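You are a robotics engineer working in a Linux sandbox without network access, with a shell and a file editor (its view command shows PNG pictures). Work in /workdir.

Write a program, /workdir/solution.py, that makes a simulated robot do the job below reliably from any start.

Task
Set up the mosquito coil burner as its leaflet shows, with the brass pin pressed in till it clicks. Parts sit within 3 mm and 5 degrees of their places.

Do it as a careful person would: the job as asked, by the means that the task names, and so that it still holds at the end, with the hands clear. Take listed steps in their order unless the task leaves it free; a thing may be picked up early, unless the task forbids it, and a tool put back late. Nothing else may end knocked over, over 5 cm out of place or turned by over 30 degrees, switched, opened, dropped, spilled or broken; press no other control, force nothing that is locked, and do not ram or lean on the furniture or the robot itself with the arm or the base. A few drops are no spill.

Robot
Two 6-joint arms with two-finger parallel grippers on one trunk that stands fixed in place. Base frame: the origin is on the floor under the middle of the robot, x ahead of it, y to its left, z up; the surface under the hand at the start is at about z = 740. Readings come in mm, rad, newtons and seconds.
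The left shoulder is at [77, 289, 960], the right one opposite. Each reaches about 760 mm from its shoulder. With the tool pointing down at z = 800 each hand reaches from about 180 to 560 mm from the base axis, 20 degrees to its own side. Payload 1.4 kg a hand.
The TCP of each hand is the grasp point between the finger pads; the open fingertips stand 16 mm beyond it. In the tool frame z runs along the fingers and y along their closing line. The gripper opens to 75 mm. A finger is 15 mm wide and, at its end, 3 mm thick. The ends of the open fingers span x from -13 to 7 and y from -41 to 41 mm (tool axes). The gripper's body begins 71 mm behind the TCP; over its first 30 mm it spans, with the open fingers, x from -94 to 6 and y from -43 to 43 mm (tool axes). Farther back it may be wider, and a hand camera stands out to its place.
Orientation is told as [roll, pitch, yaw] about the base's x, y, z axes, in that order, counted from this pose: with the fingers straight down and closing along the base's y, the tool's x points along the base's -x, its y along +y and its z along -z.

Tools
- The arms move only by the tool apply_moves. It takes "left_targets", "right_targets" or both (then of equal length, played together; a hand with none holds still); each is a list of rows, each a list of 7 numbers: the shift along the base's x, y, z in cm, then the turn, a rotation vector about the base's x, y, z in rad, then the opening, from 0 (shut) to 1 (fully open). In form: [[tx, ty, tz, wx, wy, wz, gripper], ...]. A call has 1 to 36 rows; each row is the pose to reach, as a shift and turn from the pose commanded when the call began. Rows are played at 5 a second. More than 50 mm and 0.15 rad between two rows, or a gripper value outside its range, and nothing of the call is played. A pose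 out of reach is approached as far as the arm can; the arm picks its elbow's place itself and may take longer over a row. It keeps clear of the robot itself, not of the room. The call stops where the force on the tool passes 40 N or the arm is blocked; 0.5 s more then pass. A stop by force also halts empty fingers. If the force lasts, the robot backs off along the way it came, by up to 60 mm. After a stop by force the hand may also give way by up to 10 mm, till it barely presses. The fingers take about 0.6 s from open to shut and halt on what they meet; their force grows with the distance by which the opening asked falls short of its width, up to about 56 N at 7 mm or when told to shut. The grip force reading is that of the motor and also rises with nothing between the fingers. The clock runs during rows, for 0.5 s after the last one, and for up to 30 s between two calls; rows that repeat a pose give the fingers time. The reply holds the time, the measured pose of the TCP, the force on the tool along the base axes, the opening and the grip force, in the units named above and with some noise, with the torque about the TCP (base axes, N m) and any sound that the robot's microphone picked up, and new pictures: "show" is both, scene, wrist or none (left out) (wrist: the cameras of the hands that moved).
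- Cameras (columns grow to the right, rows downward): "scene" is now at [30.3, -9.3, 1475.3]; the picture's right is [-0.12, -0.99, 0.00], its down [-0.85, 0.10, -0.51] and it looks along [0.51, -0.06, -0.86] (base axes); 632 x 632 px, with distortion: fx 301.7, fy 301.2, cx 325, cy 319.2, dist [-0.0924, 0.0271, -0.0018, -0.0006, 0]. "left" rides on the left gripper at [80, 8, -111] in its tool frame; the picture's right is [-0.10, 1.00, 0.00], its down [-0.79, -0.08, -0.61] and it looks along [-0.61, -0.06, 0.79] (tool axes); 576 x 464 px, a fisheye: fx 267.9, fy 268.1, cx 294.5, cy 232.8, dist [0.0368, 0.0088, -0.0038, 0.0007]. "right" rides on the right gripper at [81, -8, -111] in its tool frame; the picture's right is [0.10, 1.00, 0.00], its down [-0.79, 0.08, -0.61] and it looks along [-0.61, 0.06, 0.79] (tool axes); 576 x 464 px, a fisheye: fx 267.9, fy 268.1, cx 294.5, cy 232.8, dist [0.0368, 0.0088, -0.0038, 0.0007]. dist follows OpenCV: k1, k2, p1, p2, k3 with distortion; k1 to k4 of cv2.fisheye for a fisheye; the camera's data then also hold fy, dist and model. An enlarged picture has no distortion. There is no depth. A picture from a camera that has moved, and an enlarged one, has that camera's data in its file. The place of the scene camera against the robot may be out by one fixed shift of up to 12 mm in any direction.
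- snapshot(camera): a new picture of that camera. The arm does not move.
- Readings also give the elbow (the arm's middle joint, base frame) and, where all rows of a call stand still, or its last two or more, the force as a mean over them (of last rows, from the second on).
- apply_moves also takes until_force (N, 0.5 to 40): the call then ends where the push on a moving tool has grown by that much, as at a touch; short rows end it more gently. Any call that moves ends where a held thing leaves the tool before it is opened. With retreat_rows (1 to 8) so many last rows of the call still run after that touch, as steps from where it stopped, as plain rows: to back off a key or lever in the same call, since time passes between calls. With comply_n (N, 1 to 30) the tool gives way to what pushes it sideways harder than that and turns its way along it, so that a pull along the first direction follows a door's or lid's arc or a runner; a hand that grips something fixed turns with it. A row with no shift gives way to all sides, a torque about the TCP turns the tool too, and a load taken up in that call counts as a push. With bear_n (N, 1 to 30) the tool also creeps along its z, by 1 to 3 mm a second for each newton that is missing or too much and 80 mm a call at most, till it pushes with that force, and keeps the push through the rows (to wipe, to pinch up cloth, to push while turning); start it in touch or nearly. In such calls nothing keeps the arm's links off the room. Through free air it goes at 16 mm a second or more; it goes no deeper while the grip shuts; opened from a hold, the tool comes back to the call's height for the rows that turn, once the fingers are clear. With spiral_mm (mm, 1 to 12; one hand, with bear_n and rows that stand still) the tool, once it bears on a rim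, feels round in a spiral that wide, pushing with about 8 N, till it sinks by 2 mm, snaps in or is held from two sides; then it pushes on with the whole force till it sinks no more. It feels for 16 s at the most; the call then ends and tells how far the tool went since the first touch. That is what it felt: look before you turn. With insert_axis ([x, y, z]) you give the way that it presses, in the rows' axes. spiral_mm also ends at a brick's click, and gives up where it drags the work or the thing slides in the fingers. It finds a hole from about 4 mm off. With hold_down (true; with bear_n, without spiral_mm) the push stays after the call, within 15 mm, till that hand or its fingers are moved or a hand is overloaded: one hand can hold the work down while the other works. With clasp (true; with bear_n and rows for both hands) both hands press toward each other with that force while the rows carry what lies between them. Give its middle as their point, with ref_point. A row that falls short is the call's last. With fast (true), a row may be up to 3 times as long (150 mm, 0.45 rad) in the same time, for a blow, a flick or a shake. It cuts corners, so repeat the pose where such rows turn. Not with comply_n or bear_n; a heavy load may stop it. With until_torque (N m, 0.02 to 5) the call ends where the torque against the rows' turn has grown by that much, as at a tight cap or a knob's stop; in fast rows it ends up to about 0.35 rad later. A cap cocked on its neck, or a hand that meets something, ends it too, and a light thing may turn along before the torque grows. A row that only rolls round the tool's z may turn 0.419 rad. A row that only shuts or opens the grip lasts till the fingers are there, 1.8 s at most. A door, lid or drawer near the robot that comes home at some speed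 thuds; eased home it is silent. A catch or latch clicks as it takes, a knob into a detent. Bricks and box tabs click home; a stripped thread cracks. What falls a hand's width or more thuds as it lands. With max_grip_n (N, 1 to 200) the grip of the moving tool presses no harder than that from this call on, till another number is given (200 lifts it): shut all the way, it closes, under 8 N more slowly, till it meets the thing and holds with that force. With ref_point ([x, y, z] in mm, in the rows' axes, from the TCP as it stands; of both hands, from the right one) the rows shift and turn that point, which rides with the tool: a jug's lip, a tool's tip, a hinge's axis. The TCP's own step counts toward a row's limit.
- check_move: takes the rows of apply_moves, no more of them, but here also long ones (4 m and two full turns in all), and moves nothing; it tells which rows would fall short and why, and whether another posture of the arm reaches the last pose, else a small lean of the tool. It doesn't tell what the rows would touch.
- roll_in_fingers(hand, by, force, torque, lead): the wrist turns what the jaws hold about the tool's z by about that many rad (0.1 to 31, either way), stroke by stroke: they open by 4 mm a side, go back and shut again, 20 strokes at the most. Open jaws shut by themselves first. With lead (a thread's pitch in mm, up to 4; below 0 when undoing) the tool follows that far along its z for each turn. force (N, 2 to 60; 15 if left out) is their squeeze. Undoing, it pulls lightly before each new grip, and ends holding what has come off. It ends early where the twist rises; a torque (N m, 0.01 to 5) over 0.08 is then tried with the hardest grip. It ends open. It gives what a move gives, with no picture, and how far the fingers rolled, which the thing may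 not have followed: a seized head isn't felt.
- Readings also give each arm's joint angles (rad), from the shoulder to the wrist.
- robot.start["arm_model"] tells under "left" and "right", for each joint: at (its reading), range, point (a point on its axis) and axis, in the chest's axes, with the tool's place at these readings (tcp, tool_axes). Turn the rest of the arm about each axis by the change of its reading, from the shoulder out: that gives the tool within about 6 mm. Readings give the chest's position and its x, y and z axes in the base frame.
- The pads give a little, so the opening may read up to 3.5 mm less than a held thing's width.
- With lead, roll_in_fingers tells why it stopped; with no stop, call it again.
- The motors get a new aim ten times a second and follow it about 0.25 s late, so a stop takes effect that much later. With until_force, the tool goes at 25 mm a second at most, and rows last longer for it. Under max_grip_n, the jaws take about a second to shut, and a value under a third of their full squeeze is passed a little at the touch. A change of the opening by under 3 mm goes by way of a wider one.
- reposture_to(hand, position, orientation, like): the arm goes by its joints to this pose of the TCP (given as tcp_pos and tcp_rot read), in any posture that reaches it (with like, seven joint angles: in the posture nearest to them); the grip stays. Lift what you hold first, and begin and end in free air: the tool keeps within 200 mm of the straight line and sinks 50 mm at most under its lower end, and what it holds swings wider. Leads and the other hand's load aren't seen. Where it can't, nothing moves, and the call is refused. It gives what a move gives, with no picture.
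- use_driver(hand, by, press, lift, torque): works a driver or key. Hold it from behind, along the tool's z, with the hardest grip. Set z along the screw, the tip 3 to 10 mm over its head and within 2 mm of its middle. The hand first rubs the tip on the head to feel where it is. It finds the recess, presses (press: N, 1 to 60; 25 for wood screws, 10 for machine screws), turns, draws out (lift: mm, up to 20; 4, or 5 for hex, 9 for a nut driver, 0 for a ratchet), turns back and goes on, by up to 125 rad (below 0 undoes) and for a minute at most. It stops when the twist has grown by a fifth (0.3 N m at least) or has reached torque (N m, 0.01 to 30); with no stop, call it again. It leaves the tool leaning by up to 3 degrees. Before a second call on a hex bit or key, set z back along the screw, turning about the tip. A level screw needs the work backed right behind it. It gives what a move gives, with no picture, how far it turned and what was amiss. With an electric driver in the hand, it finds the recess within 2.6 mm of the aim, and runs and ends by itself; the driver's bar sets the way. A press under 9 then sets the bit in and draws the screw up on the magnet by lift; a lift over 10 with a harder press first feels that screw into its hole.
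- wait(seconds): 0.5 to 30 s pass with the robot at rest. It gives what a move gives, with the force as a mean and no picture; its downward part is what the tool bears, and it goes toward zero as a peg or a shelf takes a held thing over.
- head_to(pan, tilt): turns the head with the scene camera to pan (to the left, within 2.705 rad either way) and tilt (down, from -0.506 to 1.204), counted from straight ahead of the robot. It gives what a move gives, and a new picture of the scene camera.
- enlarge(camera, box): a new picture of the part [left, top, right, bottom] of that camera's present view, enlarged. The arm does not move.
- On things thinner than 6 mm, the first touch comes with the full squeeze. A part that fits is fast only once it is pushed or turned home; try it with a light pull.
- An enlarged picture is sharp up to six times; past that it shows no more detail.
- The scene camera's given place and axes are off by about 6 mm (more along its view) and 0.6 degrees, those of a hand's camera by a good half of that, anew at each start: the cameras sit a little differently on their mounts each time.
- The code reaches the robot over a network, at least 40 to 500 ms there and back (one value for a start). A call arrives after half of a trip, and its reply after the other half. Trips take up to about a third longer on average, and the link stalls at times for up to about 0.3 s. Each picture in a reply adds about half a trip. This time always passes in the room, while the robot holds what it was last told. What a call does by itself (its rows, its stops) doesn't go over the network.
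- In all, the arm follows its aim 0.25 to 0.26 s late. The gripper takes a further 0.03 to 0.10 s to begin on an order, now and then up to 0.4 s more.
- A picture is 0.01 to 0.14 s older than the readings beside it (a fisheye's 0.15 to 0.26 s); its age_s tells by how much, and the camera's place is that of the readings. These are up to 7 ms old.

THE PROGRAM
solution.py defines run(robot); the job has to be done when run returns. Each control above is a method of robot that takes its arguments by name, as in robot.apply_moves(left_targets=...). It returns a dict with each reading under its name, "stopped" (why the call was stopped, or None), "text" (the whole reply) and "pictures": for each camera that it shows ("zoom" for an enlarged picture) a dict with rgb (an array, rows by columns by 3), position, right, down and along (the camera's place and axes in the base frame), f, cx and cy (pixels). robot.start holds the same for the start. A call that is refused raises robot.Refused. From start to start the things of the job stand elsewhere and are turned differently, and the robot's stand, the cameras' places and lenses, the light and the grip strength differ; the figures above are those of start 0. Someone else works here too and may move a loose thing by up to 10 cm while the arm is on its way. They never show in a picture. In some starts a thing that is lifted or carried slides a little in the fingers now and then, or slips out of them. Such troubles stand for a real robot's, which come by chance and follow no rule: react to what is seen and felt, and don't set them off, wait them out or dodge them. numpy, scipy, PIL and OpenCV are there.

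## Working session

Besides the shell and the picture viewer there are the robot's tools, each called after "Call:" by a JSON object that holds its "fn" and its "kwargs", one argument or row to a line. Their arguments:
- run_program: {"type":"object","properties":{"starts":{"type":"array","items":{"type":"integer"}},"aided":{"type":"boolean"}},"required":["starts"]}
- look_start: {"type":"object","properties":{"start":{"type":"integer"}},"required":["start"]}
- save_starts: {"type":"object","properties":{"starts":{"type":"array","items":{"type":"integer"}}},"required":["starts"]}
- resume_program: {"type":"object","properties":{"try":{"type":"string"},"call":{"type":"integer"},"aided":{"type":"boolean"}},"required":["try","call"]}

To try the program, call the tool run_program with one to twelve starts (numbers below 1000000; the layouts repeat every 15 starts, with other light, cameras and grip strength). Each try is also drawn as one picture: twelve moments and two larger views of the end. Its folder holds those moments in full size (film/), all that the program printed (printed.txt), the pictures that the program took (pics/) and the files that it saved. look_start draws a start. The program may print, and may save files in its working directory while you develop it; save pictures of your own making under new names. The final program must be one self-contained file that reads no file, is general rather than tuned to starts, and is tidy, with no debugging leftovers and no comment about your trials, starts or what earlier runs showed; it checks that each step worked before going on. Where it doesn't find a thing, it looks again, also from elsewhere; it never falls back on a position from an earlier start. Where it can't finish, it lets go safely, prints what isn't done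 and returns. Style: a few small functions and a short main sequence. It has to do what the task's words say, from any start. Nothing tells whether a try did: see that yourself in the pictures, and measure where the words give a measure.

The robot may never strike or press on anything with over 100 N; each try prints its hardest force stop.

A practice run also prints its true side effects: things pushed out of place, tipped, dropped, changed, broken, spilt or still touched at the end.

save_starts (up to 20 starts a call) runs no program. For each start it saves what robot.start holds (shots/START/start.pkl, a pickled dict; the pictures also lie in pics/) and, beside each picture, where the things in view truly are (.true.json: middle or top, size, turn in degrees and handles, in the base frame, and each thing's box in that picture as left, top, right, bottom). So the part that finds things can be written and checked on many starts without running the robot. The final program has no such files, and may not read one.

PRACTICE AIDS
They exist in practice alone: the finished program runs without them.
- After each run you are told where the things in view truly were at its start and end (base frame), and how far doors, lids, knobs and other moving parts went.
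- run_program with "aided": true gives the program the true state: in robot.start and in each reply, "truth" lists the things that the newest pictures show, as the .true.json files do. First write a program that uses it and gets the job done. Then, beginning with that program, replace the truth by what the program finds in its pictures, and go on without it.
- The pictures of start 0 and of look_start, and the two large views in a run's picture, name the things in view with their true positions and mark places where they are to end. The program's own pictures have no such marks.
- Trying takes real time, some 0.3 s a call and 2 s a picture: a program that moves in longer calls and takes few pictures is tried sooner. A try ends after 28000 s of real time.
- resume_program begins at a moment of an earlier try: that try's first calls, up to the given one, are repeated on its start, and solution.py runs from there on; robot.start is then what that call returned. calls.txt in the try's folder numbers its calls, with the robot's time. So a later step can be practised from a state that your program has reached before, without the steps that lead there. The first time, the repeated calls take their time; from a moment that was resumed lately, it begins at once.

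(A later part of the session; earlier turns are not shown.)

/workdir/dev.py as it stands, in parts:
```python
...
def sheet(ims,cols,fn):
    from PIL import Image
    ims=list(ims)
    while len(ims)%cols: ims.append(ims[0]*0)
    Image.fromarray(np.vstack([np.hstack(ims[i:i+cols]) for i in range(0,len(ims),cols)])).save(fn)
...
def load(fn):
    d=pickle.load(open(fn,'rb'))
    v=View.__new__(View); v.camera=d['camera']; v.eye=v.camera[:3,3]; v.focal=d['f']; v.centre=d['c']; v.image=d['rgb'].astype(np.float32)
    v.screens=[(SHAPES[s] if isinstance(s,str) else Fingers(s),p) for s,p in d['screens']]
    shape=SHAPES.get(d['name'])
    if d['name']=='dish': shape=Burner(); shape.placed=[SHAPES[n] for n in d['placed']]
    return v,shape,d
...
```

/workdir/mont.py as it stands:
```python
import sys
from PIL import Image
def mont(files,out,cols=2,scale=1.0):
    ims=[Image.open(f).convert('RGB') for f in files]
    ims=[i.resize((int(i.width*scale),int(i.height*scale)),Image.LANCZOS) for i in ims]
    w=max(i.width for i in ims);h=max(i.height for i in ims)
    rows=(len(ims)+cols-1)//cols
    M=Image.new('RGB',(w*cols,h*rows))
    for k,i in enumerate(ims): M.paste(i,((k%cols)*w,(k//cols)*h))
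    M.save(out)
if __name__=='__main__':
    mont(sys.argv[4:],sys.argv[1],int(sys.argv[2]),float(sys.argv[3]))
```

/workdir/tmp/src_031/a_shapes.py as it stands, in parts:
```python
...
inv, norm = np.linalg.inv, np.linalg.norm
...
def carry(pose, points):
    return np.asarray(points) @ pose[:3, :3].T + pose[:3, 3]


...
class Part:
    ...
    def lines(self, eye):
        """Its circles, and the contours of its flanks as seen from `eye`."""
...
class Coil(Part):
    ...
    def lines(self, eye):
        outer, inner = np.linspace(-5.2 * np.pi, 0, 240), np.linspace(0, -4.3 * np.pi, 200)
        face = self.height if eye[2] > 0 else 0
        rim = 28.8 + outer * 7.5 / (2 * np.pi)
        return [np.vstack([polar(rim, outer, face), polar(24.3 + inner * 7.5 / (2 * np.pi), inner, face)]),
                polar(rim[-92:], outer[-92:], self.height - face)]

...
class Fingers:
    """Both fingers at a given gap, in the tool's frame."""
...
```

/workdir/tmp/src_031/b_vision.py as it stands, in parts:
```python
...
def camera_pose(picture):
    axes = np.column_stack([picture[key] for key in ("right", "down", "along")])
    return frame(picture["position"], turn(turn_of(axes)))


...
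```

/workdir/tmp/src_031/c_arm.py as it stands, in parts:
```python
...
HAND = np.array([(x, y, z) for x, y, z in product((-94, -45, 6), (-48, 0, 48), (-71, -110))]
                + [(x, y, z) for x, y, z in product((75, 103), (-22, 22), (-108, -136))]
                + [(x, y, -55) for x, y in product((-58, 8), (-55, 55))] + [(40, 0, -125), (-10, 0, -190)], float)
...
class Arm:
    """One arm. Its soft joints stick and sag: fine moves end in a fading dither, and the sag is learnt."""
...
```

```bash
cd /workdir; awk '/FIT pin/{f=1} f' runs/032_start30/log.txt | sed 's/  */ /g; s/\[ /[/g' | cut -c1-150 | awk '/FIT cover/{exit} 1' | grep -v "pin 0\.[0-7].*moved.*s$" | head -230
```

```text
FIT pin after call 48
survey []
 #30 dish 0.87 at [524.1 -86.7 739.4] lean 0.4 moved [18.1 -6.7 -6.1] 0.4s
 #31 pin 0.86 at [325.9 -133.9 728.4] lean 1.2 moved [5.9 -1.9 -12.7] 0.1s
 #35 coil 0.93 at [524.2 -253.3 772.2] lean 0.3 moved [-9.8 0.7 12.1] 0.5s
 #36 cover 0.82 at [624. 142. 735.1] lean 1.0 moved [2. 4. 12.5] 0.1s
 plan right fits True at [321. -132. 740.] lean 0 tilt 25 q [0.58 0.29 2.47 -0.08 1.6 -0.01]
 glide [317.7 -134.5 847.6] miss [0.6 -0.1 3.5] F [0.9 -0.4 -0.3] gap 52.2 t 120.6
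 glide [317.7 -134.5 835.6] miss [0.8 -0.1 5.3] F [0.2 -0.4 0.5] gap 52.2 t 122.0
 #37 pin 0.82 at [307. -139.1 737.8] lean 1.1 moved [-14.3 -6.8 -2.2] 2.0s
 plan right fits True at [311. -137. 740.] lean 0 tilt 25 q [0.58 0.26 2.51 -0.08 1.6 -0.01]
 glide [307.6 -139.2 815.6] miss [1.2 -0.9 4.9] F [0. 0.1 -0.5] gap 52.2 t 126.2
 #38 pin 0.80 at [310.1 -136.4 740.3] lean 0.2 moved [-1.1 0.5 0.3] 0.4s
pick ['right', 'pin']
 settle [306.4 -139.5 800.6] miss [1.8 1. 3.5] F [-0.2 -0.3 -0.5] gap 52.2 t 131.3
 #39 pin 0.82 at [310.1 -137.7 740.3] lean 0.4 moved [0.2 -0.5 0.3] 0.1s
 settle [305.3 -140.6 782.6] miss [0.1 0.4 1.8] F [0.3 -0.3 -0.4] gap 52.2 t 136.4
 #40 pin 0.86 at [308.3 -138. 740.1] lean 0.2 moved [-0.5 0.3 0.1] 0.1s
 settle [304.2 -140.5 770.6] miss [0.9 -0.5 0.9] F [0.4 0.1 -0.7] gap 52.2 t 141.5
 #41 pin 0.87 at [307.6 -138.6 739.9] lean 0.2 moved [-0.1 -0.4 -0.1] 0.1s
 grip (0, 40) force 33.7 F [-0.4 0.6 1. ] gap 24.9 t 144.6
lift ['right']
 settle [304.8 -141.3 789.5] miss [-1.6 -1.4 -0.9] F [-0.2 0.2 -1.4] gap 24.9 t 150.2
 #42 pin 0.88 at [306. -141.1 757.2] lean 0.3 moved [0.4 -0.5 0.1] 0.1s
insert ['right', 'pin']
INJECT drop pin 0.08
 glide [303.2 -142.7 800.7] miss [-2.5 -1.6 -2.9] F [0.1 0.1 -1.6] gap 24.9 t 152.1
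 glide [321.6 -134.7 834.5] miss [-0.1 1.2 -1.1] F [1. 0.2 -1. ] gap 24.9 t 153.7
INJECT at [324.24 -131.86 801.87]
 grip (39.8,) force 0.1 F [0.5 0. -0.1] gap 39.7 t 155.7
 glide [320.3 -134.7 878. ] miss [1.6 1.3 -0.2] F [0.4 0.5 -0.8] gap 39.7 t 157.5
 grip (0,) force 42.8 F [-0.1 0.3 -0.2] gap 0.0 t 159.5
injected drop
clear []
 grip (16.0,) force 0.1 F [-0.6 -0.8 0. ] gap 15.9 t 161.5
 glide [200. -480. 960.] miss [1.6 0.6 0.9] F [0.3 0.1 -1.1] gap 15.9 t 165.9
FIT pin after call 75
survey []
 #43 dish 0.87 at [524. -86.7 740.1] lean 0.4 moved [18. -6.7 -6. ] 0.3s
 #46 pin 0.86 at [340.3 -118.3 756.3] lean 89.2 moved [11.8 -16.3 -6.3] 0.3s
 #48 coil 0.93 at [517.9 -250. 781.2] lean 0.4 moved [-16.1 4. 21.1] 0.5s
 #49 cover 0.84 at [623.6 141.8 735.6] lean 1.0 moved [1.6 3.8 13.1] 0.2s
 plan left fits True at [342. -119. 753.] lean 90 tilt 50 q [0.64 1.08 1.37 0.6 0.88 1.71]
 glide [359.5 -97.2 837.6] miss [0.8 1.9 0.4] F [-0.8 -0.4 0.2] gap 67.9 t 180.2
 glide [359.5 -97.2 825.6] miss [2.4 0.1 4.8] F [-0.1 0.4 -0.1] gap 67.9 t 181.5
 #50 pin 0.85 at [332.1 -129.7 757. ] lean 90.4 moved [-9.8 -10.9 4.1] 2.7s
 plan left fits True at [332. -130. 753.] lean 90 tilt 50 q [0.67 1.09 1.32 0.64 0.88 1.7 ]
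 glide [361.9 -97.1 829.6] miss [-0.8 0.6 -3.2] F [0.5 -0.6 -0.8] gap 67.9 t 187.0
 glide [350.6 -108.9 829.6] miss [2.4 0.8 2.5] F [0.6 0.5 0.3] gap 67.9 t 188.4
 glide [350.6 -108.9 805.6] miss [2.8 1. 2.2] F [0.1 0.5 0.9] gap 67.9 t 189.8
 #51 pin 0.84 at [333.1 -129.6 753. ] lean 90.4 moved [1. 0.1 -0.1] 0.4s
pick ['left', 'pin']
 settle [351.5 -108.7 790.6] miss [-0.6 1.4 -2.3] F [0.5 -0.2 -0.1] gap 67.9 t 195.0
 #52 pin 0.83 at [333.5 -129.4 753.4] lean 90.4 moved [0.4 0.2 0.4] 0.1s
 settle [351.9 -108.5 772.6] miss [-1.1 1. -0.3] F [-0.3 0.5 -0.1] gap 67.9 t 200.0
 #53 pin 0.86 at [333.3 -129.3 753.1] lean 90.3 moved [-0.2 0.1 0. ] 0.1s
 settle [351.7 -108.5 760.6] miss [1. -0.3 2.1] F [-0.2 0. 0. ] gap 67.9 t 204.8
 #54 pin 0.87 at [334. -129.2 753. ] lean 90.2 moved [0.7 0.2 -0. ] 0.1s
 settle [352.4 -108.4 760.6] miss [0.4 -0.2 -1.1] F [-0.2 0.5 -0.3] gap 67.9 t 209.2
 #55 pin 0.87 at [333.9 -128.9 753. ] lean 90.3 moved [-0.1 0.3 0. ] 0.2s
 grip (0, 40) force 33.9 F [-0.6 1.1 -0.3] gap 25.8 t 212.7
lift ['left']
 settle [352.8 -108.7 777.5] miss [-0.8 1.7 -5.8] F [0.6 -0.5 -1. ] gap 25.8 t 218.1
 #56 pin 0.84 at [334.7 -128.1 764.8] lean 89.9 moved [1.5 -0.9 -0.2] 0.1s
insert ['left', 'pin']
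hover ['left', 'pin']
 glide [351.9 -107. 855.7] miss [-2.8 1.6 -5.7] F [-0.1 0.4 -0.4] gap 25.8 t 220.8
 glide [519.7 -81.2 855.7] miss [-4.6 0.7 -6.6] F [0.5 -0.2 -1.3] gap 25.8 t 226.7
 glide [519.7 -81.2 830.2] miss [1.6 -4. 8.2] F [-1.7 -0.1 0. ] gap 25.8 t 228.3
 #57 pin 0.86 at [525.5 -90.7 811.3] lean 0.7 moved [-0.3 0.3 -0. ] 0.1s
 #58 dish 0.84 at [524.8 -94.6 734.4] lean 1.9 moved [0.8 -7.9 -5.6] 2.6s
 OFF [0.73 6.49 55.26] lean 2.4 held [0.48 -0.51 8.71] bend [1.1 -1.2 -1. ] [-8. -3. 2.]
 settle [520.7 -95.7 820.2] miss [1.6 -1.9 2.3] F [0.5 -0.1 -0.5] gap 25.8 t 236.1
 #59 pin 0.88 at [526.8 -103.3 795.3] lean 0.5 moved [0.4 -0.4 -0. ] 0.1s
 #60 dish 0.78 at [524.1 -101.7 740.4] lean 0.1 moved [-0.6 -0.7 0.4] 0.2s
 OFF [2.63 -1.67 33.39] lean 0.6 held [0.17 -0.53 9.1 ] bend [1. -1.2 -1. ] [-7. -3. 2.]
 settle [519.9 -96.1 806.3] miss [-0.2 -0.4 -0.5] F [0.1 0.3 0. ] gap 25.8 t 241.6
 #61 pin 0.87 at [524.2 -102.2 778.4] lean 0.0 moved [0.2 -0.2 -0. ] 0.1s
 #62 dish 0.78 at [523.6 -102.4 739.9] lean 0.0 moved [-0.6 -0.7 -0.1] 0.4s
 OFF [0.56 0.16 17.05] lean 0.0 held [0.03 -0.53 9.28] bend [1. -1.2 -0.9] [-8. -3. 2.]
 settle [519.3 -96.7 794.3] miss [2.1 -1. 5.6] F [-1.1 0.2 -0.1] gap 25.8 t 249.3
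 #63 pin 0.88 at [525.7 -103.3 772.7] lean 0.4 moved [-0.4 0.3 0. ] 0.1s
 #64 dish 0.80 at [524.2 -101.8 739.7] lean 0.1 moved [0.4 0.7 -0.3] 0.2s
 OFF [1.51 -1.52 11.46] lean 0.4 held [0.28 -0.49 8.95] bend [1.1 -1.3 -1. ] [-8. -3. 2.]
lift ['left']
 settle [521.3 -97.8 818.2] miss [-0.4 0.3 -3.8] F [0. -0.3 -0.9] gap 25.8 t 256.3
 #65 pin 0.86 at [525.1 -103.3 787. ] lean 0.7 moved [0. -0.3 -0.1] 0.1s
hover ['left', 'pin']
 glide [520.9 -97.6 826.4] miss [-1.9 2.2 -11.4] F [1.1 -0.3 -1.6] gap 25.8 t 258.2
 glide [519.7 -96.3 830.4] miss [1.1 -0.4 -4.1] F [1.3 -0.7 -0.9] gap 25.8 t 259.6
 #66 pin 0.87 at [525.1 -102.4 798.9] lean 0.3 moved [-0. -0. -0.] 0.1s
 #67 dish 0.81 at [524.2 -102.5 740.5] lean 0.1 moved [0.2 -0.5 0.5] 2.6s
 OFF [0.85 -0.04 36.91] lean 0.3 held [0.23 -0.51 9.23] bend [1. -1.2 -0.9] [-7. -3. 2.]
 settle [519.9 -96.5 820.4] miss [0.2 -1.6 2.4] F [0.4 -0.9 0.4] gap 25.8 t 267.0
 #68 pin 0.86 at [524.5 -103.7 795.5] lean 0.4 moved [-0.1 0.1 0. ] 0.1s
 #69 dish 0.77 at [524.1 -101.7 740. ] lean 0.1 moved [-0.1 0.4 -0. ] 0.3s
 OFF [0.34 -1.97 33.97] lean 0.5 held [0.33 -0.49 9.06] bend [1.1 -1.2 -1. ] [-7. -3. 2.]
 settle [519.9 -96.5 806.4] miss [0.4 0.3 -1.3] F [1.4 -0.8 0.1] gap 25.8 t 272.5
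 #70 pin 0.88 at [524.8 -102. 777.7] lean 0.2 moved [0.3 -0.4 -0. ] 0.1s
 #71 dish 0.78 at [524.1 -102.2 739.7] lean 0.0 moved [-0.1 -0.2 -0.3] 0.2s
 OFF [0.69 0.14 16.54] lean 0.2 held [0.1 -0.51 9.41] bend [1.1 -1.3 -1. ] [-8. -3. 2.]
 settle [519.6 -96.4 794.5] miss [-0.1 -0. 3.4] F [-0.9 0.3 -0.3] gap 25.8 t 280.1
 #72 pin 0.88 at [523.2 -101.6 770.5] lean 0.7 moved [-0.8 0.7 0.1] 0.1s
 #73 dish 0.79 at [523.9 -102.3 740. ] lean 0.1 moved [-0.2 -0.2 -0. ] 0.2s
 OFF [-0.67 0.73 9. ] lean 0.7 held [0.56 -0.4 8.74] bend [1.1 -1.3 -1. ] [-8. -3. 2.]
 settle [519.9 -97.3 787.8] miss [-0.7 0.3 5.2] F [-1.8 2. 1. ] gap 25.8 t 286.0
 #74 pin 0.88 at [523.3 -102.2 765.7] lean 0.3 moved [0.1 -0.1 0. ] 0.1s
 #75 dish 0.79 at [523.8 -102.8 739.9] lean 0.1 moved [-0.2 -0.3 -0.1] 0.2s
 OFF [-0.52 0.63 4.38] lean 0.3 held [0.48 -0.37 8.82] bend [1.1 -1.4 -1. ] [-8. -3. 2.]
press ['left']
 push 10 F [0. 0.4 8.8] gap 25.8 t 289.7
 push 0 F [-2.3 1.1 1.3] gap 25.8 t 292.3
 #76 pin 0.86 at [523.1 -102.4 762.7] lean 0.3 moved [-0.2 0.1 0. ] 0.1s
 #77 dish 0.80 at [523.8 -103.3 739.9] lean 0.1 moved [0. -0.3 -0.1] 0.2s
 OFF [-0.72 0.86 1.28] lean 0.3 held [0.6 -0.33 8.66] bend [1.1 -1.3 -1.1] [-8. -3. 2.]
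 !! call 136 apply_moves heard None stopped stopped in row 9 (left hand): the arm was blocked (hand on something outside); the commanded pose is now t
the left arm was stopped: stopped in row 9 (left hand): the arm was blocked (hand on something outside); the commanded pose is now the measured one
clear []
release ['left']
 grip (45.8,) force 0.0 F [0.4 0.1 0.7] gap 45.5 t 299.4
 settle [520. -97.5 821.2] miss [-0.6 0.8 -4.5] F [0.4 -0.6 0.2] gap 45.5 t 305.3
 glide [519.4 -96.7 876.6] miss [-0.3 0.2 -3.4] F [1.5 -1. -0.1] gap 45.5 t 306.9
 glide [200. 480. 960.] miss [1.8 -0.4 1.8] F [-0.5 -0.2 0.1] gap 45.5 t 314.6
FIT pin after call 141
survey []
 #78 dish 0.87 at [524.6 -87. 740.2] lean 0.4 moved [18.6 -5. -5.9] 0.3s
 #83 pin 0.91 at [524.2 -87.2 762.1] lean 1.9 moved [1.2 15.2 -0.9] 0.1s
 #87 coil 0.93 at [524.2 -253.3 772. ] lean 0.4 moved [-9.8 0.7 12.1] 0.5s
 #88 cover 0.84 at [623.7 141.9 735.2] lean 1.0 moved [1.7 3.9 12.9] 0.2s
 plan right fits True at [526. -88. 760.] lean 0 tilt 25 q [0.43 0.84 1.42 0.42 1.59 -0.01]
 glide [522.5 -89.5 867.6] miss [0.3 -0.5 3.7] F [-1.5 0. 0.5] gap 51.9 t 328.4
 glide [522.5 -89.5 855.6] miss [3.5 0.8 6.9] F [0.2 0.7 0.3] gap 51.9 t 329.8
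 #89 pin 0.83 at [511.4 -95.5 763.3] lean 1.7 moved [-14.9 -7.8 3.3] 1.7s
 plan right fits True at [517. -92. 760.] lean 0 tilt 25 q [0.43 0.81 1.46 0.45 1.59 -0.01]
 glide [529.4 -86.9 871.6] miss [-1.3 -1.1 -7.8] F [-2.3 -1.2 0. ] gap 51.9 t 334.0
 glide [513.6 -94.2 871.6] miss [1.5 0.9 -4.4] F [-0.2 -0.7 0.4] gap 51.9 t 335.3
 glide [513.6 -94.2 835.6] miss [4.1 1.2 6.9] F [0.3 -0.4 0.5] gap 51.9 t 336.9
 #90 pin 0.83 at [516.9 -93.1 760.2] lean 0.3 moved [-0.6 -0.6 0.2] 0.4s
pick ['right', 'pin']
 settle [512.5 -95.8 820.6] miss [-0.7 -1.3 -0.6] F [-0.6 0. -0.7] gap 51.9 t 341.9
 #91 pin 0.85 at [515.3 -93.1 760.6] lean 0.3 moved [-1.1 0.9 0.6] 0.1s
 settle [510.6 -95. 802.6] miss [0.3 0.3 -0.2] F [-0.2 0.1 -0.1] gap 51.9 t 346.8
 #92 pin 0.83 at [514.2 -93.1 760.4] lean 0.4 moved [-0.2 0.1 0.4] 0.1s
 settle [509.8 -95.9 790.6] miss [1.4 0.3 1.1] F [-0.2 0.9 0.5] gap 51.9 t 351.7
 #93 pin 0.84 at [513.4 -95.1 759.9] lean 0.2 moved [-0.2 -1. -0.1] 0.1s
 settle [508.9 -96.9 790.6] miss [-0.8 -0.7 -1.1] F [-0.3 0.1 0.6] gap 51.9 t 356.1
 #94 pin 0.84 at [512.6 -94.1 759.8] lean 0.4 moved [-0.2 1. -0.2] 0.1s
 grip (0, 40) force 35.9 F [-0.6 0. -0.7] gap 24.6 t 359.2
 #95 pin 0.82 at [511.8 -94.7 760.2] lean 1.7 moved [0.2 0.1 0.2] 0.1s
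 #96 dish 0.87 at [512.3 -94.7 737.4] lean 0.8 moved [-12.2 -7.7 -2.6] 2.1s
 OFF [-0.22 -0.01 1.3 ] lean 2.2 held [-1.19 -0.18 10.01] bend [-1.5 1.7 0.8] [5. 4. 1.]
press ['right']
 !! call 167 apply_moves heard snap stopped None
 push 10 F [0.4 -0.2 7.4] gap 24.6 t 364.7 HEARD snap
 push 0 F [-0.1 0.5 -0.5] gap 24.6 t 367.3
 #97 pin 0.89 at [509.2 -94.5 761.9] lean 2.3 moved [-0.4 -0.1 0.1] 0.1s
 #98 dish 0.83 at [509.8 -94.4 740.3] lean 0.0 moved [-0.1 -0.2 0.3] 0.2s
 OFF [-0.6 -0.11 0.14] lean 2.3 held [-0.96 -0.18 9.75] bend [-1.4 1.7 0.8] [5. 4. 1.]
release ['right']
 grip (45.8,) force 0.1 F [0.2 0.2 -0.5] gap 45.8 t 370.3
 settle [505.3 -97.2 821.6] miss [-0.2 0.2 -0.2] F [0.8 0.1 -0.1] gap 45.8 t 375.9
check ['right', 'pin']
 #99 dish 0.85 at [509.5 -94.3 739.9] lean 0.1 moved [-0.4 0.2 -0.1] 0.2s
 #100 pin 0.86 at [509.6 -94.2 760.9] lean 1.5 moved [-0.1 -0. -0.6] 0.1s
 CHECK [0.39 -0.13 -0.65] 1.5 0.86
clear []
 glide [505.3 -97. 869.6] miss [-0.3 -0.8 -4.5] F [1.1 0. 0.3] gap 45.8 t 378.7
 glide [200. -480. 960.] miss [2.2 -0.3 2.3] F [-0.5 0.1 -0.3] gap 45.8 t 384.5
FIT coil after call 176
survey []
 #101 dish 0.87 at [524.5 -87. 740.1] lean 0.4 moved [20.5 -3. -5.8] 0.3s
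 #102 coil 0.93 at [524.1 -253.2 771.9] lean 0.4 moved [-9.9 0.8 12.1] 0.6s
 #103 cover 0.84 at [623.6 141.8 735.3] lean 1.0 moved [1.6 3.8 13. ] 0.2s
 plan right fits True at [524. -253. 772.] lean 0 tilt 25 q [0.11 0.7 1.71 0.27 1.6 -0.01]
 glide [519.7 -251.8 848.5] miss [-0.3 0.3 2.9] F [-1.2 0.7 -0.5] gap 74.8 t 394.4
 #104 coil 0.90 at [508.4 -262.3 774.6] lean 0.7 moved [-15.8 -9. 2.7] 3.7s
 plan right fits True at [509. -260. 772.] lean 0 tilt 25 q [0.1 0.64 1.79 0.25 1.61 -0.01]
 glide [520.1 -249.9 852.5] miss [-2.3 0.2 -2.7] F [-0.6 -0.9 -0.8] gap 74.8 t 400.5
 glide [505.1 -258.3 852.5] miss [0.3 2.1 -2.4] F [1.7 0.5 -0.3] gap 74.8 t 401.9
 glide [505.1 -258.3 828.5] miss [1.4 1. 7.8] F [-0.2 -0.1 -0.1] gap 74.8 t 403.3
 #105 coil 0.87 at [509.6 -261.1 771.6] lean 0.2 moved [0.1 -1.3 -0.4] 0.8s
pick ['right', 'coil']
 settle [504.8 -260.2 813.5] miss [1.6 0.2 2. ] F [0.6 -0.2 0. ] gap 74.8 t 408.8
 #106 coil 0.87 at [509.1 -260.7 772.3] lean 0.0 moved [-0.1 1.1 0.3] 0.2s
 settle [504.7 -259.2 795.5] miss [0.4 0.1 1. ] F [-0.3 -0.1 -0.1] gap 74.8 t 413.8
 #107 coil 0.88 at [508.8 -260.6 771.9] lean 0.1 moved [-0.2 0.1 -0. ] 0.2s
 settle [504.6 -259.3 783.5] miss [-0. 0.4 -0.3] F [0.9 -0.5 -0.1] gap 74.8 t 419.1
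 #108 coil 0.89 at [509.3 -260.9 771.8] lean 0.0 moved [0.3 -0.1 -0.2] 0.2s
 grip (0, 20) force 17.0 F [1. -0.2 -0.2] gap 53.1 t 422.9
lift ['right']
 settle [504.6 -259. 801.3] miss [-0.5 -0. -0.9] F [0.4 -0.5 0.1] gap 53.1 t 428.3
 #109 coil 0.87 at [508.5 -258.5 788.9] lean 0.2 moved [-0.1 2.4 -0.1] 0.1s
insert ['right', 'coil']
INJECT drop coil 0.54
 glide [504. -259. 848.4] miss [-0.8 -0.7 -2.2] F [-1.2 0.1 -0.6] gap 53.1 t 430.6
 glide [523.5 -169.2 848.4] miss [0.1 -0.5 1.9] F [-0.6 -0.2 1.3] gap 53.1 t 432.9
 glide [523.5 -169.2 846.1] miss [1.3 -0.2 4.4] F [-0.3 -0.4 -0.6] gap 53.1 t 434.2
INJECT at [529.27 -168.12 839.06]
 grip (64.5,) force 0.0 F [0.1 0.6 -0.6] gap 64.1 t 436.2
 glide [524.8 -169.6 895.4] miss [-1.5 0.2 -4.8] F [-1.2 -1.4 -0.9] gap 64.1 t 438.0
 grip (0,) force 38.0 F [0. 0. 0.] gap 0.0 t 440.2
injected drop
clear []
 grip (16.0,) force 0.1 F [-0.2 -0.5 -0.7] gap 15.9 t 442.2
 glide [200. -480. 960.] miss [2.4 0. 0.9] F [1.3 -0.7 1.1] gap 15.9 t 447.6
FIT coil after call 204
survey []
 #110 dish 0.86 at [523.9 -87. 740.7] lean 0.3 moved [9.9 11. -5.1] 0.3s
 #111 coil 0.52 at [548.6 -159.6 746.9] lean 1.4 moved [10.6 -3.6 -12.2] 0.4s
 #112 coil 0.46 at [737.7 118.2 797.4] lean 0.7 moved [-26.3 -9.8 38.3] 0.5s
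 #113 coil 0.32 at [560. -235. 720.8] lean 1.2 moved [50.7 26. -51.2] 0.5s
 #114 coil 0.60 at [559.4 -166.1 731.4] lean 19.8 moved [21.9 -10.1 -27.7] 2.4s
 #115 coil 0.65 at [545.8 -161.3 750.9] lean 28.6 moved [8.8 -5.3 -8.4] 2.3s
 #116 coil 0.78 at [547.5 -159.9 753.5] lean 42.0 moved [11. -3.9 -6.1] 2.3s
 #117 coil 0.98 at [603.2 -128.4 717. ] lean 45.8 moved [67.1 27.6 -42.9] 2.2s
 #118 coil 0.71 at [542.2 -116.7 782.4] lean 60.0 moved [6.4 39.3 22.1] 2.4s
 #119 coil 0.00 at [494.7 -108. 733.5] lean 55.3 moved [-40.9 48. -27.3] 2.3s
 #120 cover 0.83 at [624.1 142. 734. ] lean 1.0 moved [2.1 4. 12.4] 0.1s
 plan right fits False at [570. -121. 761.] lean 46 tilt 36 q [0.32 0.99 1.18 0.52 1.43 -0.36]
 glide [567.7 -123.7 873.8] miss [-1.1 -0.3 3.1] F [-1.3 -1.4 0.2] gap 74.8 t 475.3
 glide [567.7 -123.7 837.8] miss [1.7 0.1 4.8] F [1.3 0.5 1.1] gap 74.8 t 476.9
 #121 coil 0.42 at [569.1 -94. 734.2] lean 56.4 moved [-1.3 27. -26.4] 3.1s
 #122 coil 0.32 at [561.4 -101.4 747.7] lean 55.0 moved [-9. 19.6 -12.9] 0.6s
the coil is not where it was
clear []
 glide [569.4 -123.6 878.6] miss [-0.6 -0.4 -6.2] F [3.3 0.2 0.6] gap 74.8 t 483.1
 glide [200. -480. 960.] miss [1.5 -0.5 1.1] F [0.7 -0.4 0.7] gap 74.8 t 489.1
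FIT coil after call 218
survey []
 #123 dish 0.86 at [523.9 -87. 740. ] lean 0.3 moved [9.9 11. -5.1] 0.3s
```

```bash
cd /workdir; grep -E "^ *13[3-8]" runs/032_start30/calls.txt | cut -c1-400; ./lg 30 | awk '/injected drop/{n++} n>=2' | awk '/FIT cover/{exit} 1' | tail -n +14 | head -70; d=runs/032_start30; python3 mont.py tmp/m.jpg 3 1 $d/v076.jpg $d/v077.jpg $d/v116.jpg $d/v117.jpg $d/v121.jpg $d/v083.jpg
```

```text
133 292.3 s apply_moves
134 292.6 s enlarge
135 293.1 s enlarge
136 296.5 s apply_moves
137 297.4 s reposture_to
138 299.4 s apply_moves
FIT coil after call 232
survey []
 plan right fits False at [570. -121. 760.] lean 45 tilt 41 q [0.33 1.08 1. 0.69 1.54 -0.16]
the coil is not where it was
clear []
FIT coil after call 246
survey []
 plan right fits True at [577. -109. 762.] lean 49 tilt -52 q [0.46 1.28 0.62 1.19 1.62 -1.96]
the coil is not where it was
clear []
FIT coil after call 262
survey []
no way to reach the coil
clear []
FIT coil after call 272
survey []
 plan right fits True at [541. -161. 759.] lean 40 tilt 35 q [0.16 1.18 0.84 1.17 1.51 1.42]
 plan right fits True at [535. -163. 759.] lean 41 tilt 36 q [0.15 1.11 0.98 1.08 1.51 1.45]
pick ['right', 'coil']
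 settle [534.1 -166.8 800.5] miss [-2.9 -1. -3. ] F [-1.9 -0.4 -0.1] gap 74.8 t 763.9
 settle [533. -166.6 782.5] miss [-0.3 -0.1 -2.1] F [-1.9 -0.2 0.8] gap 74.8 t 768.8
 settle [531.8 -166.6 770.5] miss [-0. -0.4 -1.8] F [-0.6 -0.7 -0.5] gap 74.8 t 773.8
 settle [531.5 -167.1 770.5] miss [-1.1 -0.1 -0.3] F [-1.2 0.3 -1.3] gap 74.8 t 778.2
 grip (0, 20) force 15.9 F [-0.1 -0.3 0.5] gap 51.6 t 782.2
lift ['right']
 settle [530.3 -167. 788. ] miss [-0.5 -0.3 -0.2] F [-2.6 -0.4 0.1] gap 51.6 t 787.7
insert ['right', 'coil']
hover ['right', 'coil']
 OFF [17.17 7.95 48.32] lean 1.8 held [-1.75 -0.02 9.14] bend [-1.7 1.7 0.9] [8. 4. -1.]
 settle [501.1 -97.4 833.5] miss [1.4 0.5 0.1] F [0.5 -0.1 -0.1] gap 51.0 t 805.2
 OFF [1.1 0.94 31.95] lean 0.3 held [-1.78 -0.03 9.15] bend [-1.7 1.5 0.9] [7. 4. -0.]
 settle [501.8 -97.7 819.4] miss [1.2 0.4 1. ] F [0.3 0.4 -0.9] gap 51.0 t 810.7
 OFF [1.04 0.96 19.16] lean 0.2 held [-1.74 -0.02 9.08] bend [-1.7 1.6 0.9] [7. 4. -1.]
 settle [501.9 -98.2 819.4] miss [-0.5 -0.4 -0.7] F [-0.7 1.4 -0.4] gap 51.0 t 815.7
 OFF [-0.52 -0.67 17.31] lean 0.2 held [-1.65 -0.02 8.98] bend [-1.7 1.6 0.9] [7. 4. -1.]
 settle [501.9 -97.9 807.4] miss [-0.9 -0.3 -1.4] F [0.2 -1.1 -0.8] gap 51.0 t 823.7
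 OFF [-1.79 -1.45 5.08] lean 0.3 held [-0.86 -0.12 7.91] bend [-1.7 1.5 0.9] [7. 4. -1.]
 settle [502.8 -96.7 800. ] miss [-0.4 -0.3 1.7] F [-0.2 0. 1.2] gap 51.0 t 829.9
 OFF [-1.2 -0.9 0.86] lean 0.2 held [-0.43 -0.16 7.35] bend [-1.7 1.6 0.9] [7. 4. -1.]
release ['right']
 grip (70.5,) force 0.0 F [0.3 1. 0. ] gap 70.8 t 833.1
 settle [502.4 -97.5 831.6] miss [0.4 -0.5 -1.7] F [-1.2 0.2 -0.2] gap 70.8 t 838.9
check ['right', 'coil']
 CHECK [-0.55 -0.56 0.94] 0.6 0.86
clear []
```

```bash
cd /workdir; awk '/INJECT drop pin/{f=1} f' runs/032_start31/log.txt | sed 's/  */ /g; s/\[ /[/g' | cut -c1-150 | awk '/FIT coil/{exit} 1' | grep -v "glide\|cover 0\| coil 0\|pin 0\.[0-6]" | head -150
```

```text
INJECT at [408.32 -69.02 803.56]
 grip (39.8,) force 0.0 F [-0.2 -0.2 -0.5] gap 39.6 t 155.1
 grip (0,) force 44.8 F [0.4 1.4 -0.4] gap 0.0 t 158.9
injected drop
clear []
 grip (16.0,) force 0.1 F [1.7 0.2 0.2] gap 16.1 t 160.9
FIT pin after call 75
survey []
 #42 dish 0.85 at [391.5 43.3 740. ] lean 0.4 moved [-18.5 -12.7 0.1] 0.3s
 #44 pin 0.87 at [403.9 -51.4 721.3] lean 49.9 moved [40.8 -9.4 -21.7] 0.3s
 #46 pin 0.78 at [377.5 -41.8 742.3] lean 123.8 moved [15.7 0.2 -25.5] 0.2s
 plan left fits False at [394. -50. 742.] lean 52 tilt -31 q [0.82 0.88 1.42 0.58 1.52 -0.18]
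 #49 pin 0.76 at [398.1 -65.5 738.6] lean 49.7 moved [3.8 -15.3 -3.9] 2.0s
 plan left fits True at [398. -66. 742.] lean 50 tilt -5 q [0.93 0.71 1.98 -0.27 1.93 0.39]
pick ['left', 'pin']
 settle [386.5 -58.7 792.4] miss [0.9 0.2 -1.4] F [0. -0.2 0.3] gap 68.0 t 197.6
 #52 pin 0.74 at [398.8 -63.8 746.1] lean 48.7 moved [-10. 6. 3.] 0.1s
 settle [377.6 -54.5 775. ] miss [6.7 -6.2 11.9] F [-0.4 -0.7 1.6] gap 68.0 t 202.5
 #53 pin 0.77 at [397.6 -64.5 741.4] lean 48.5 moved [-1.2 -0.8 -0.3] 0.2s
 settle [376.5 -55.2 763.1] miss [6.6 -13.6 13.6] F [-0.7 -1.4 3. ] gap 68.0 t 208.2
 #54 pin 0.73 at [399.9 -62.5 741.3] lean 48.9 moved [2.4 2.1 -0.3] 0.1s
 settle [378.7 -53.3 763. ] miss [4.7 -16.1 11.8] F [-0.3 -2.9 5.9] gap 67.8 t 213.5
 #55 pin 0.71 at [399.6 -61.6 741.1] lean 48.4 moved [-0.4 0.9 -0.5] 0.1s
the left hand has met something
clear []
FIT pin after call 100
survey []
 #56 dish 0.86 at [385.7 58.1 740.4] lean 0.4 moved [-20.3 -9.9 0.5] 0.3s
 #58 pin 0.88 at [403.4 -51.3 722.1] lean 50.0 moved [40.2 -7.3 -20.6] 0.2s
 #60 pin 0.81 at [376. -41.8 744.5] lean 123.3 moved [14.2 2.2 -22.9] 0.2s
 plan right fits True at [394. -50. 742.] lean 52 tilt 27 q [0.95 0.74 1.89 0.45 2.04 -1.73]
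 #63 pin 0.86 at [390.8 -59.6 731.1] lean 45.3 moved [-3.3 -9.3 -11.4] 2.4s
 plan right fits True at [391. -60. 741.] lean 45 tilt 35 q [0.84 0.7 1.9 0.52 1.78 -1.88]
 #64 pin 0.83 at [393.6 -61.7 744.2] lean 45.0 moved [2.9 -2.2 3.5] 0.4s
pick ['right', 'pin']
 settle [377.9 -55.5 795.7] miss [0.4 -0.3 -0.9] F [0.1 0.7 -0.9] gap 67.5 t 257.5
 #65 pin 0.82 at [394.1 -61.8 741.8] lean 45.0 moved [0.5 -0. 1.1] 0.1s
 settle [378.5 -55.5 777.7] miss [1.2 -1.9 4.6] F [0. 0.4 -0.4] gap 67.5 t 262.4
 #66 pin 0.82 at [395. -62.7 740.1] lean 44.9 moved [0.8 -0.9 -0.5] 0.2s
the right hand has met something
clear []
FIT pin after call 121
survey []
 #67 dish 0.86 at [385.8 58.2 740. ] lean 0.4 moved [-20.2 -9.8 0.5] 0.3s
 #69 pin 0.88 at [403.1 -51.1 722.9] lean 49.9 moved [39.9 -9.1 -19.7] 0.2s
 #71 pin 0.79 at [378.3 -41.9 740.3] lean 123.7 moved [16.5 0.1 -27.1] 0.2s
 plan right fits True at [394. -50. 742.] lean 52 tilt 32 q [0.92 0.74 1.88 0.47 1.95 -1.77]
 #74 pin 0.85 at [391.6 -59.3 737.5] lean 45.2 moved [-2.6 -9.3 -5. ] 2.0s
 plan right fits True at [392. -59. 741.] lean 45 tilt 40 q [0.81 0.7 1.86 0.58 1.7 -1.92]
 #75 pin 0.84 at [394.4 -61.9 744.2] lean 44.9 moved [2.9 -2.6 3.5] 0.4s
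pick ['right', 'pin']
 settle [379.6 -56. 795.8] miss [-1.3 -0.2 -1.5] F [1. 0.2 0.4] gap 67.5 t 308.0
 #76 pin 0.83 at [395.5 -62.6 741.5] lean 44.8 moved [1.1 -0.7 0.9] 0.1s
 settle [380.7 -56.6 777.8] miss [0.2 1.7 9.6] F [-1.5 -0.3 5.3] gap 67.5 t 312.9
 #77 pin 0.84 at [396.1 -63.1 739.7] lean 44.7 moved [0.6 -0.5 -0.8] 0.1s
the right hand has met something
clear []
FIT pin after call 142
survey []
 #78 dish 0.85 at [385.9 58.3 740.2] lean 0.4 moved [-20.1 -9.7 0.7] 0.3s
 #80 pin 0.87 at [402.5 -51.1 723.8] lean 49.9 moved [39.3 -7.1 -18.7] 0.3s
 #82 pin 0.80 at [375.8 -41.8 744.9] lean 123.5 moved [14. 2.2 -22.4] 0.2s
 plan left fits True at [394. -50. 742.] lean 52 tilt -22 q [0.87 0.74 1.78 0.15 1.79 0.4 ]
 #85 pin 0.75 at [402.6 -68.1 738.5] lean 50.2 moved [8.5 -18. -4. ] 1.6s
 plan left fits True at [403. -68. 742.] lean 50 tilt -0 q [0.93 0.74 2.05 -0.47 1.92 0.31]
 #86 pin 0.78 at [396.6 -63.9 745.6] lean 48.6 moved [-6. 4.2 3.5] 0.4s
pick ['left', 'pin']
 settle [375.1 -54.2 792.5] miss [0.3 2.6 1.7] F [-0.8 -0.2 -0.2] gap 68.0 t 357.7
 #87 pin 0.72 at [398.4 -62.7 741.5] lean 48.6 moved [1.7 1.1 -0.1] 0.1s
 settle [376.7 -53.4 774.5] miss [0.9 -0.5 3.2] F [-0.6 0.5 0.3] gap 68.0 t 362.5
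 #88 pin 0.70 at [398.7 -62.8 741.5] lean 48.3 moved [0.3 -0.1 -0.1] 0.1s
 settle [377.1 -53.5 762.5] miss [3.6 -6. 7.7] F [-0.6 0. 1. ] gap 68.0 t 367.6
 #89 pin 0.76 at [398.3 -63. 741.8] lean 48.7 moved [-0.4 -0.1 0.2] 0.1s
 settle [376.6 -53.5 762.5] miss [3.5 -6.4 6.7] F [0.3 -0.8 1.6] gap 68.0 t 372.3
 #90 pin 0.76 at [397.9 -62.9 741.4] lean 48.6 moved [-0.4 0. -0.2] 0.1s
 settle [376.2 -53.6 762.5] miss [2.5 -7.1 5.4] F [0. -1.7 0.4] gap 68.0 t 377.0
 #91 pin 0.74 at [398.4 -62.2 741.6] lean 48.6 moved [0.5 0.7 -0. ] 0.1s
 settle [376.7 -52.9 762.5] miss [0.7 -7.2 4.9] F [-0.1 -1.7 3.2] gap 67.8 t 381.7
 #92 pin 0.76 at [398.2 -61.8 741.5] lean 48.3 moved [-0.2 0.4 -0.1] 0.1s
 settle [376.6 -52.5 762.5] miss [0.7 -7.1 4.9] F [-1.1 -3.1 1.5] gap 67.8 t 386.2
 #93 pin 0.75 at [398.5 -61.6 741.3] lean 48.4 moved [0.3 0.2 -0.2] 0.1s
 settle [376.9 -52.4 762.5] miss [1. -7.2 4.7] F [-1.1 -3.8 3.8] gap 67.8 t 390.9
 #94 pin 0.76 at [398.6 -61.6 741.5] lean 48.2 moved [0.1 -0. -0.1] 0.1s
cannot get the fingers round the pin
clear []
FIT pin after call 173
survey []
 #95 dish 0.85 at [384.8 61.4 739.5] lean 0.4 moved [-19.2 -8.6 0.2] 0.3s
 #97 pin 0.86 at [403.5 -51.3 722. ] lean 49.9 moved [40.4 -7.3 -21. ] 0.2s
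 #99 pin 0.79 at [375.8 -41.8 745.4] lean 123.4 moved [14. 2.2 -22.3] 0.3s
 plan right fits True at [394. -50. 742.] lean 52 tilt 27 q [0.96 0.76 1.89 0.44 2.04 -1.73]
 #102 pin 0.85 at [392.9 -60.4 736.3] lean 45.4 moved [-1.4 -10.1 -6.2] 2.2s
 plan right fits True at [393. -60. 741.] lean 45 tilt 35 q [0.84 0.7 1.9 0.52 1.78 -1.89]
 #103 pin 0.83 at [395.6 -62.8 743.8] lean 44.9 moved [2.7 -2.5 3.1] 0.5s
pick ['right', 'pin']
 settle [380. -56.5 795.7] miss [0.1 0.2 -4.7] F [-0.7 -0.4 -0.8] gap 67.5 t 431.5
 #104 pin 0.84 at [396.2 -62.5 741.7] lean 44.9 moved [0.5 0.3 1.1] 0.1s
 settle [380.5 -56.3 777.7] miss [2.6 -0.1 2.1] F [0.2 -1. 0.5] gap 67.5 t 436.2
 #105 pin 0.84 at [397.1 -63.3 740.3] lean 44.9 moved [0.9 -0.7 -0.3] 0.1s
 settle [381.4 -57.1 765.7] miss [2.9 -0.1 13.3] F [-1.6 -1.7 6.3] gap 67.3 t 441.3
 #106 pin 0.82 at [397. -63.8 739.7] lean 44.7 moved [-0.1 -0.5 -0.9] 0.1s
the right hand has met something
clear []
FIT pin after call 197
survey []
 #107 dish 0.85 at [385.1 61.6 739.9] lean 0.4 moved [-18.9 -10.4 0.1] 0.3s
 #109 pin 0.86 at [403.7 -51.4 721.8] lean 49.9 moved [40.5 -7.4 -21.3] 0.2s
 #111 pin 0.79 at [375.8 -41.8 745.6] lean 123.4 moved [14. 2.2 -22.3] 0.2s
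 plan right fits True at [394. -50. 742.] lean 52 tilt 27 q [0.96 0.76 1.89 0.43 2.04 -1.73]
 #114 pin 0.85 at [394.7 -61.5 737.5] lean 45.3 moved [0.4 -11.2 -4.9] 2.0s
 plan right fits True at [395. -62. 741.] lean 45 tilt 35 q [0.84 0.7 1.9 0.51 1.78 -1.89]
 #115 pin 0.84 at [396.3 -62.7 744.2] lean 44.9 moved [1.6 -1.1 3.5] 0.4s
pick ['right', 'pin']
 settle [380.7 -56.4 795.7] miss [0.6 0.9 -2. ] F [-0.2 -0.3 -0.1] gap 67.5 t 488.2
 #116 pin 0.83 at [397.1 -63.1 740.9] lean 45.0 moved [0.8 -0.4 0.3] 0.1s
 settle [381.5 -56.8 777.7] miss [2.4 0.1 2.6] F [0.3 0. 1.1] gap 67.5 t 493.1
 #117 pin 0.83 at [397.9 -63.7 740.7] lean 44.9 moved [0.7 -0.7 0.1] 0.1s
the right hand has met something
clear []
FIT pin after call 219
survey []
 #118 dish 0.86 at [384.8 61.5 740.4] lean 0.5 moved [-21.2 1.5 0.5] 0.3s
 #120 pin 0.87 at [403.4 -51.4 721.9] lean 49.9 moved [40.3 -7.4 -20.8] 0.2s
 #122 pin 0.79 at [375.8 -41.8 745.1] lean 123.4 moved [14. 2.2 -22.4] 0.2s
 plan left fits True at [394. -50. 742.] lean 52 tilt -7 q [0.91 0.68 2.05 -0.32 1.91 0.36]
 #125 pin 0.74 at [405.3 -71.1 738.1] lean 54.5 moved [11.2 -20.8 -4.4] 1.7s
 plan left fits True at [405. -71. 743.] lean 54 tilt -34 q [0.85 0.91 1.42 0.48 1.68 0.32]
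pick ['left', 'pin']
 settle [384.5 -56.1 795.5] miss [0.9 2.5 3.4] F [0.5 -0.2 0.9] gap 68.0 t 537.7
 #127 pin 0.70 at [400.8 -64.6 742.4] lean 49.0 moved [-0.6 -0.5 0.6] 0.1s
 settle [383.9 -56.6 777.5] miss [1.6 0.7 1.2] F [0.6 0.7 -0.1] gap 68.0 t 542.5
 settle [384.7 -56.7 765.5] miss [-0.3 1.2 -1. ] F [-0.9 0.5 -0.1] gap 68.0 t 547.6
 grip (0, 40) force 38.8 F [-1.4 0.5 -0.2] gap 24.4 t 551.2
lift ['left']
 settle [385. -56.1 783.1] miss [-0.4 0.2 -2.6] F [0.9 -1.6 -0.4] gap 24.4 t 556.8
insert ['left', 'pin']
hover ['left', 'pin']
 #131 pin 0.72 at [387.6 59.9 808.3] lean 1.2 moved [0.3 -0.1 0.4] 0.0s
 #132 dish 0.78 at [388.3 48.8 741. ] lean 1.2 moved [3.3 -12.6 1. ] 1.5s
 OFF [-2.14 11.16 45.81] lean 2.2 held [1.26 -0.41 9.52] bend [-0.8 0.7 -0.6] [-1. 2. 1.]
 settle [389.6 43.1 821.6] miss [0.8 0.7 0.6] F [-0.3 1.5 -1.2] gap 24.4 t 572.5
 #133 pin 0.73 at [393.7 49.2 793.7] lean 0.4 moved [-0. -0. 0.1] 0.1s
 #134 dish 0.72 at [393.1 49. 740.4] lean 1.5 moved [0.1 0.3 0.4] 0.2s
 OFF [-0.76 0.59 31.78] lean 1.4 held [1.31 -0.39 9.44] bend [-2. 1.2 -1.4] [0. 5. 2.]
 settle [394.9 42.1 807.5] miss [-0.1 -0.2 -0.6] F [-1. 0.6 -1.8] gap 24.4 t 577.7
 #135 pin 0.74 at [398. 47.5 778.5] lean 0.2 moved [0. -0. 0.1] 0.1s
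 #136 dish 0.72 at [398.3 48.2 739.7] lean 0.3 moved [0.1 0.6 -0.3] 0.1s
 OFF [-0.08 -0.63 17.34] lean 0.5 held [1.37 -0.38 9.36] bend [-1.9 0.9 -1.3] [-0. 5. 1.]
 settle [394. 42. 795.4] miss [-0. 0.2 0.1] F [-0.5 -0.2 -0.1] gap 24.4 t 585.5
 #137 pin 0.74 at [397.1 47.7 767.4] lean 0.5 moved [-0.1 -0. 0.3] 0.1s
```

View /workdir/tmp/m.jpg

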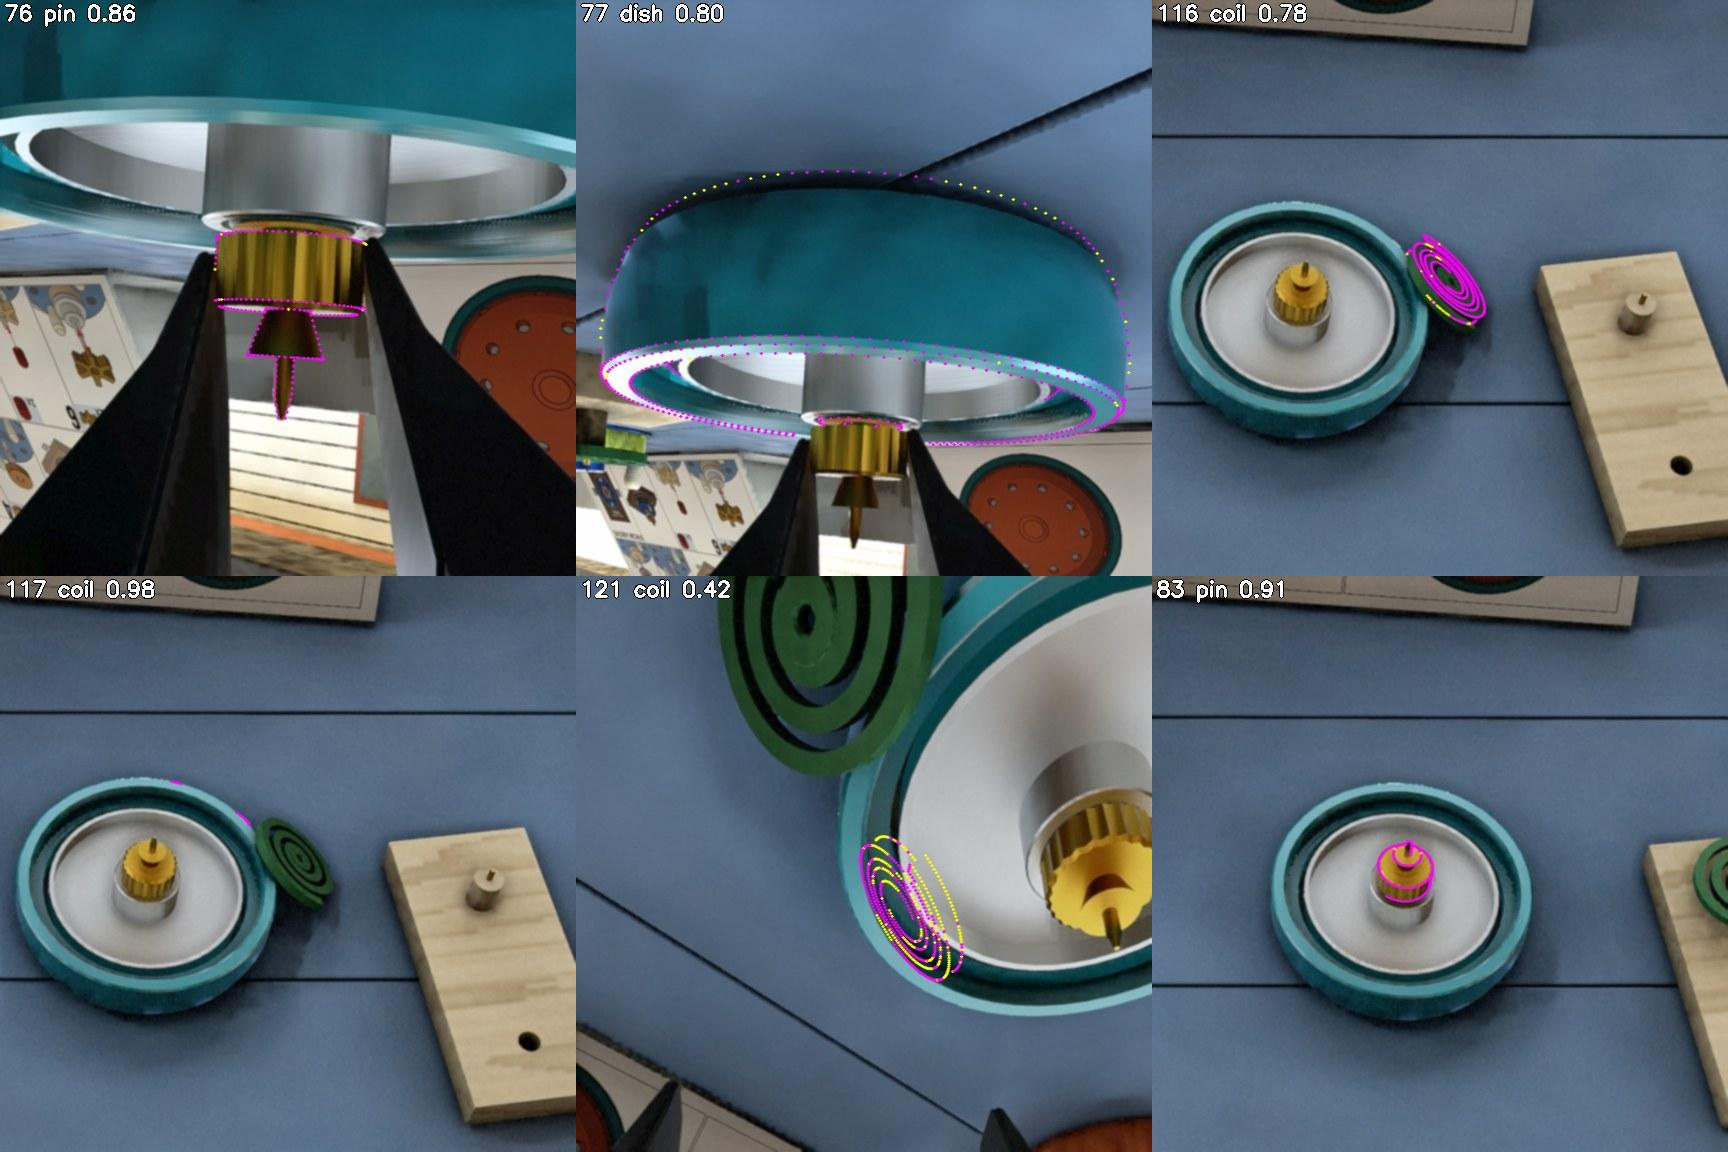

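```bash
cd /workdir; cat > t20.py <<'E'
from dev import *
ims=[]
for s in (0,3):
    class R: start=pickle.load(open(f'shots/{s}/start.pkl','rb'))
    for name in ('left',):
        A=Arm(R,name); p=R.start['pictures']['scene']; cam=camera_pose(p)
        pts=carry(A.pose,np.vstack([HAND,*Fingers(75).lines(None)])); loc=carry(inv(cam),pts)
        K=np.array([[p['f'],0,p['cx']],[0,p['fy'],p['cy']],[0,0,1]])
        uv=cv2.projectPoints(loc,np.zeros(3),np.zeros(3),K,np.array(p['dist'],float))[0][:,0]
        c=uv.mean(0).astype(int)-90; k=4
        im=cv2.resize(p['rgb'][max(c[1],0):max(c[1],0)+180,c[0]:c[0]+180],None,fx=k,fy=k,interpolation=cv2.INTER_CUBIC)
        im=(255*(im/255.)**.55).astype(np.uint8)
        for u in uv: cv2.circle(im,tuple(((u-[c[0],max(c[1],0)]+.5)*k).astype(int)),3,(255,0,0),-1)
        ims.append(im)
im=cv2.resize(R.start['pictures']['left']['rgb'],(720,720)); ims.append((255*(im/255.)**.55).astype(np.uint8))
sheet(ims,3,'tmp/h.jpg')
E
python3 t20.py
```

```text
Traceback (most recent call last):
  File "/workdir/t20.py", line 11, in <module>
    im=cv2.resize(p['rgb'][max(c[1],0):max(c[1],0)+180,c[0]:c[0]+180],None,fx=k,fy=k,interpolation=cv2.INTER_CUBIC)
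cv2.error: OpenCV(4.12.0) /io/opencv/modules/imgproc/src/resize.cpp:4208: error: (-215:Assertion failed) !ssize.empty() in function 'resize'
```

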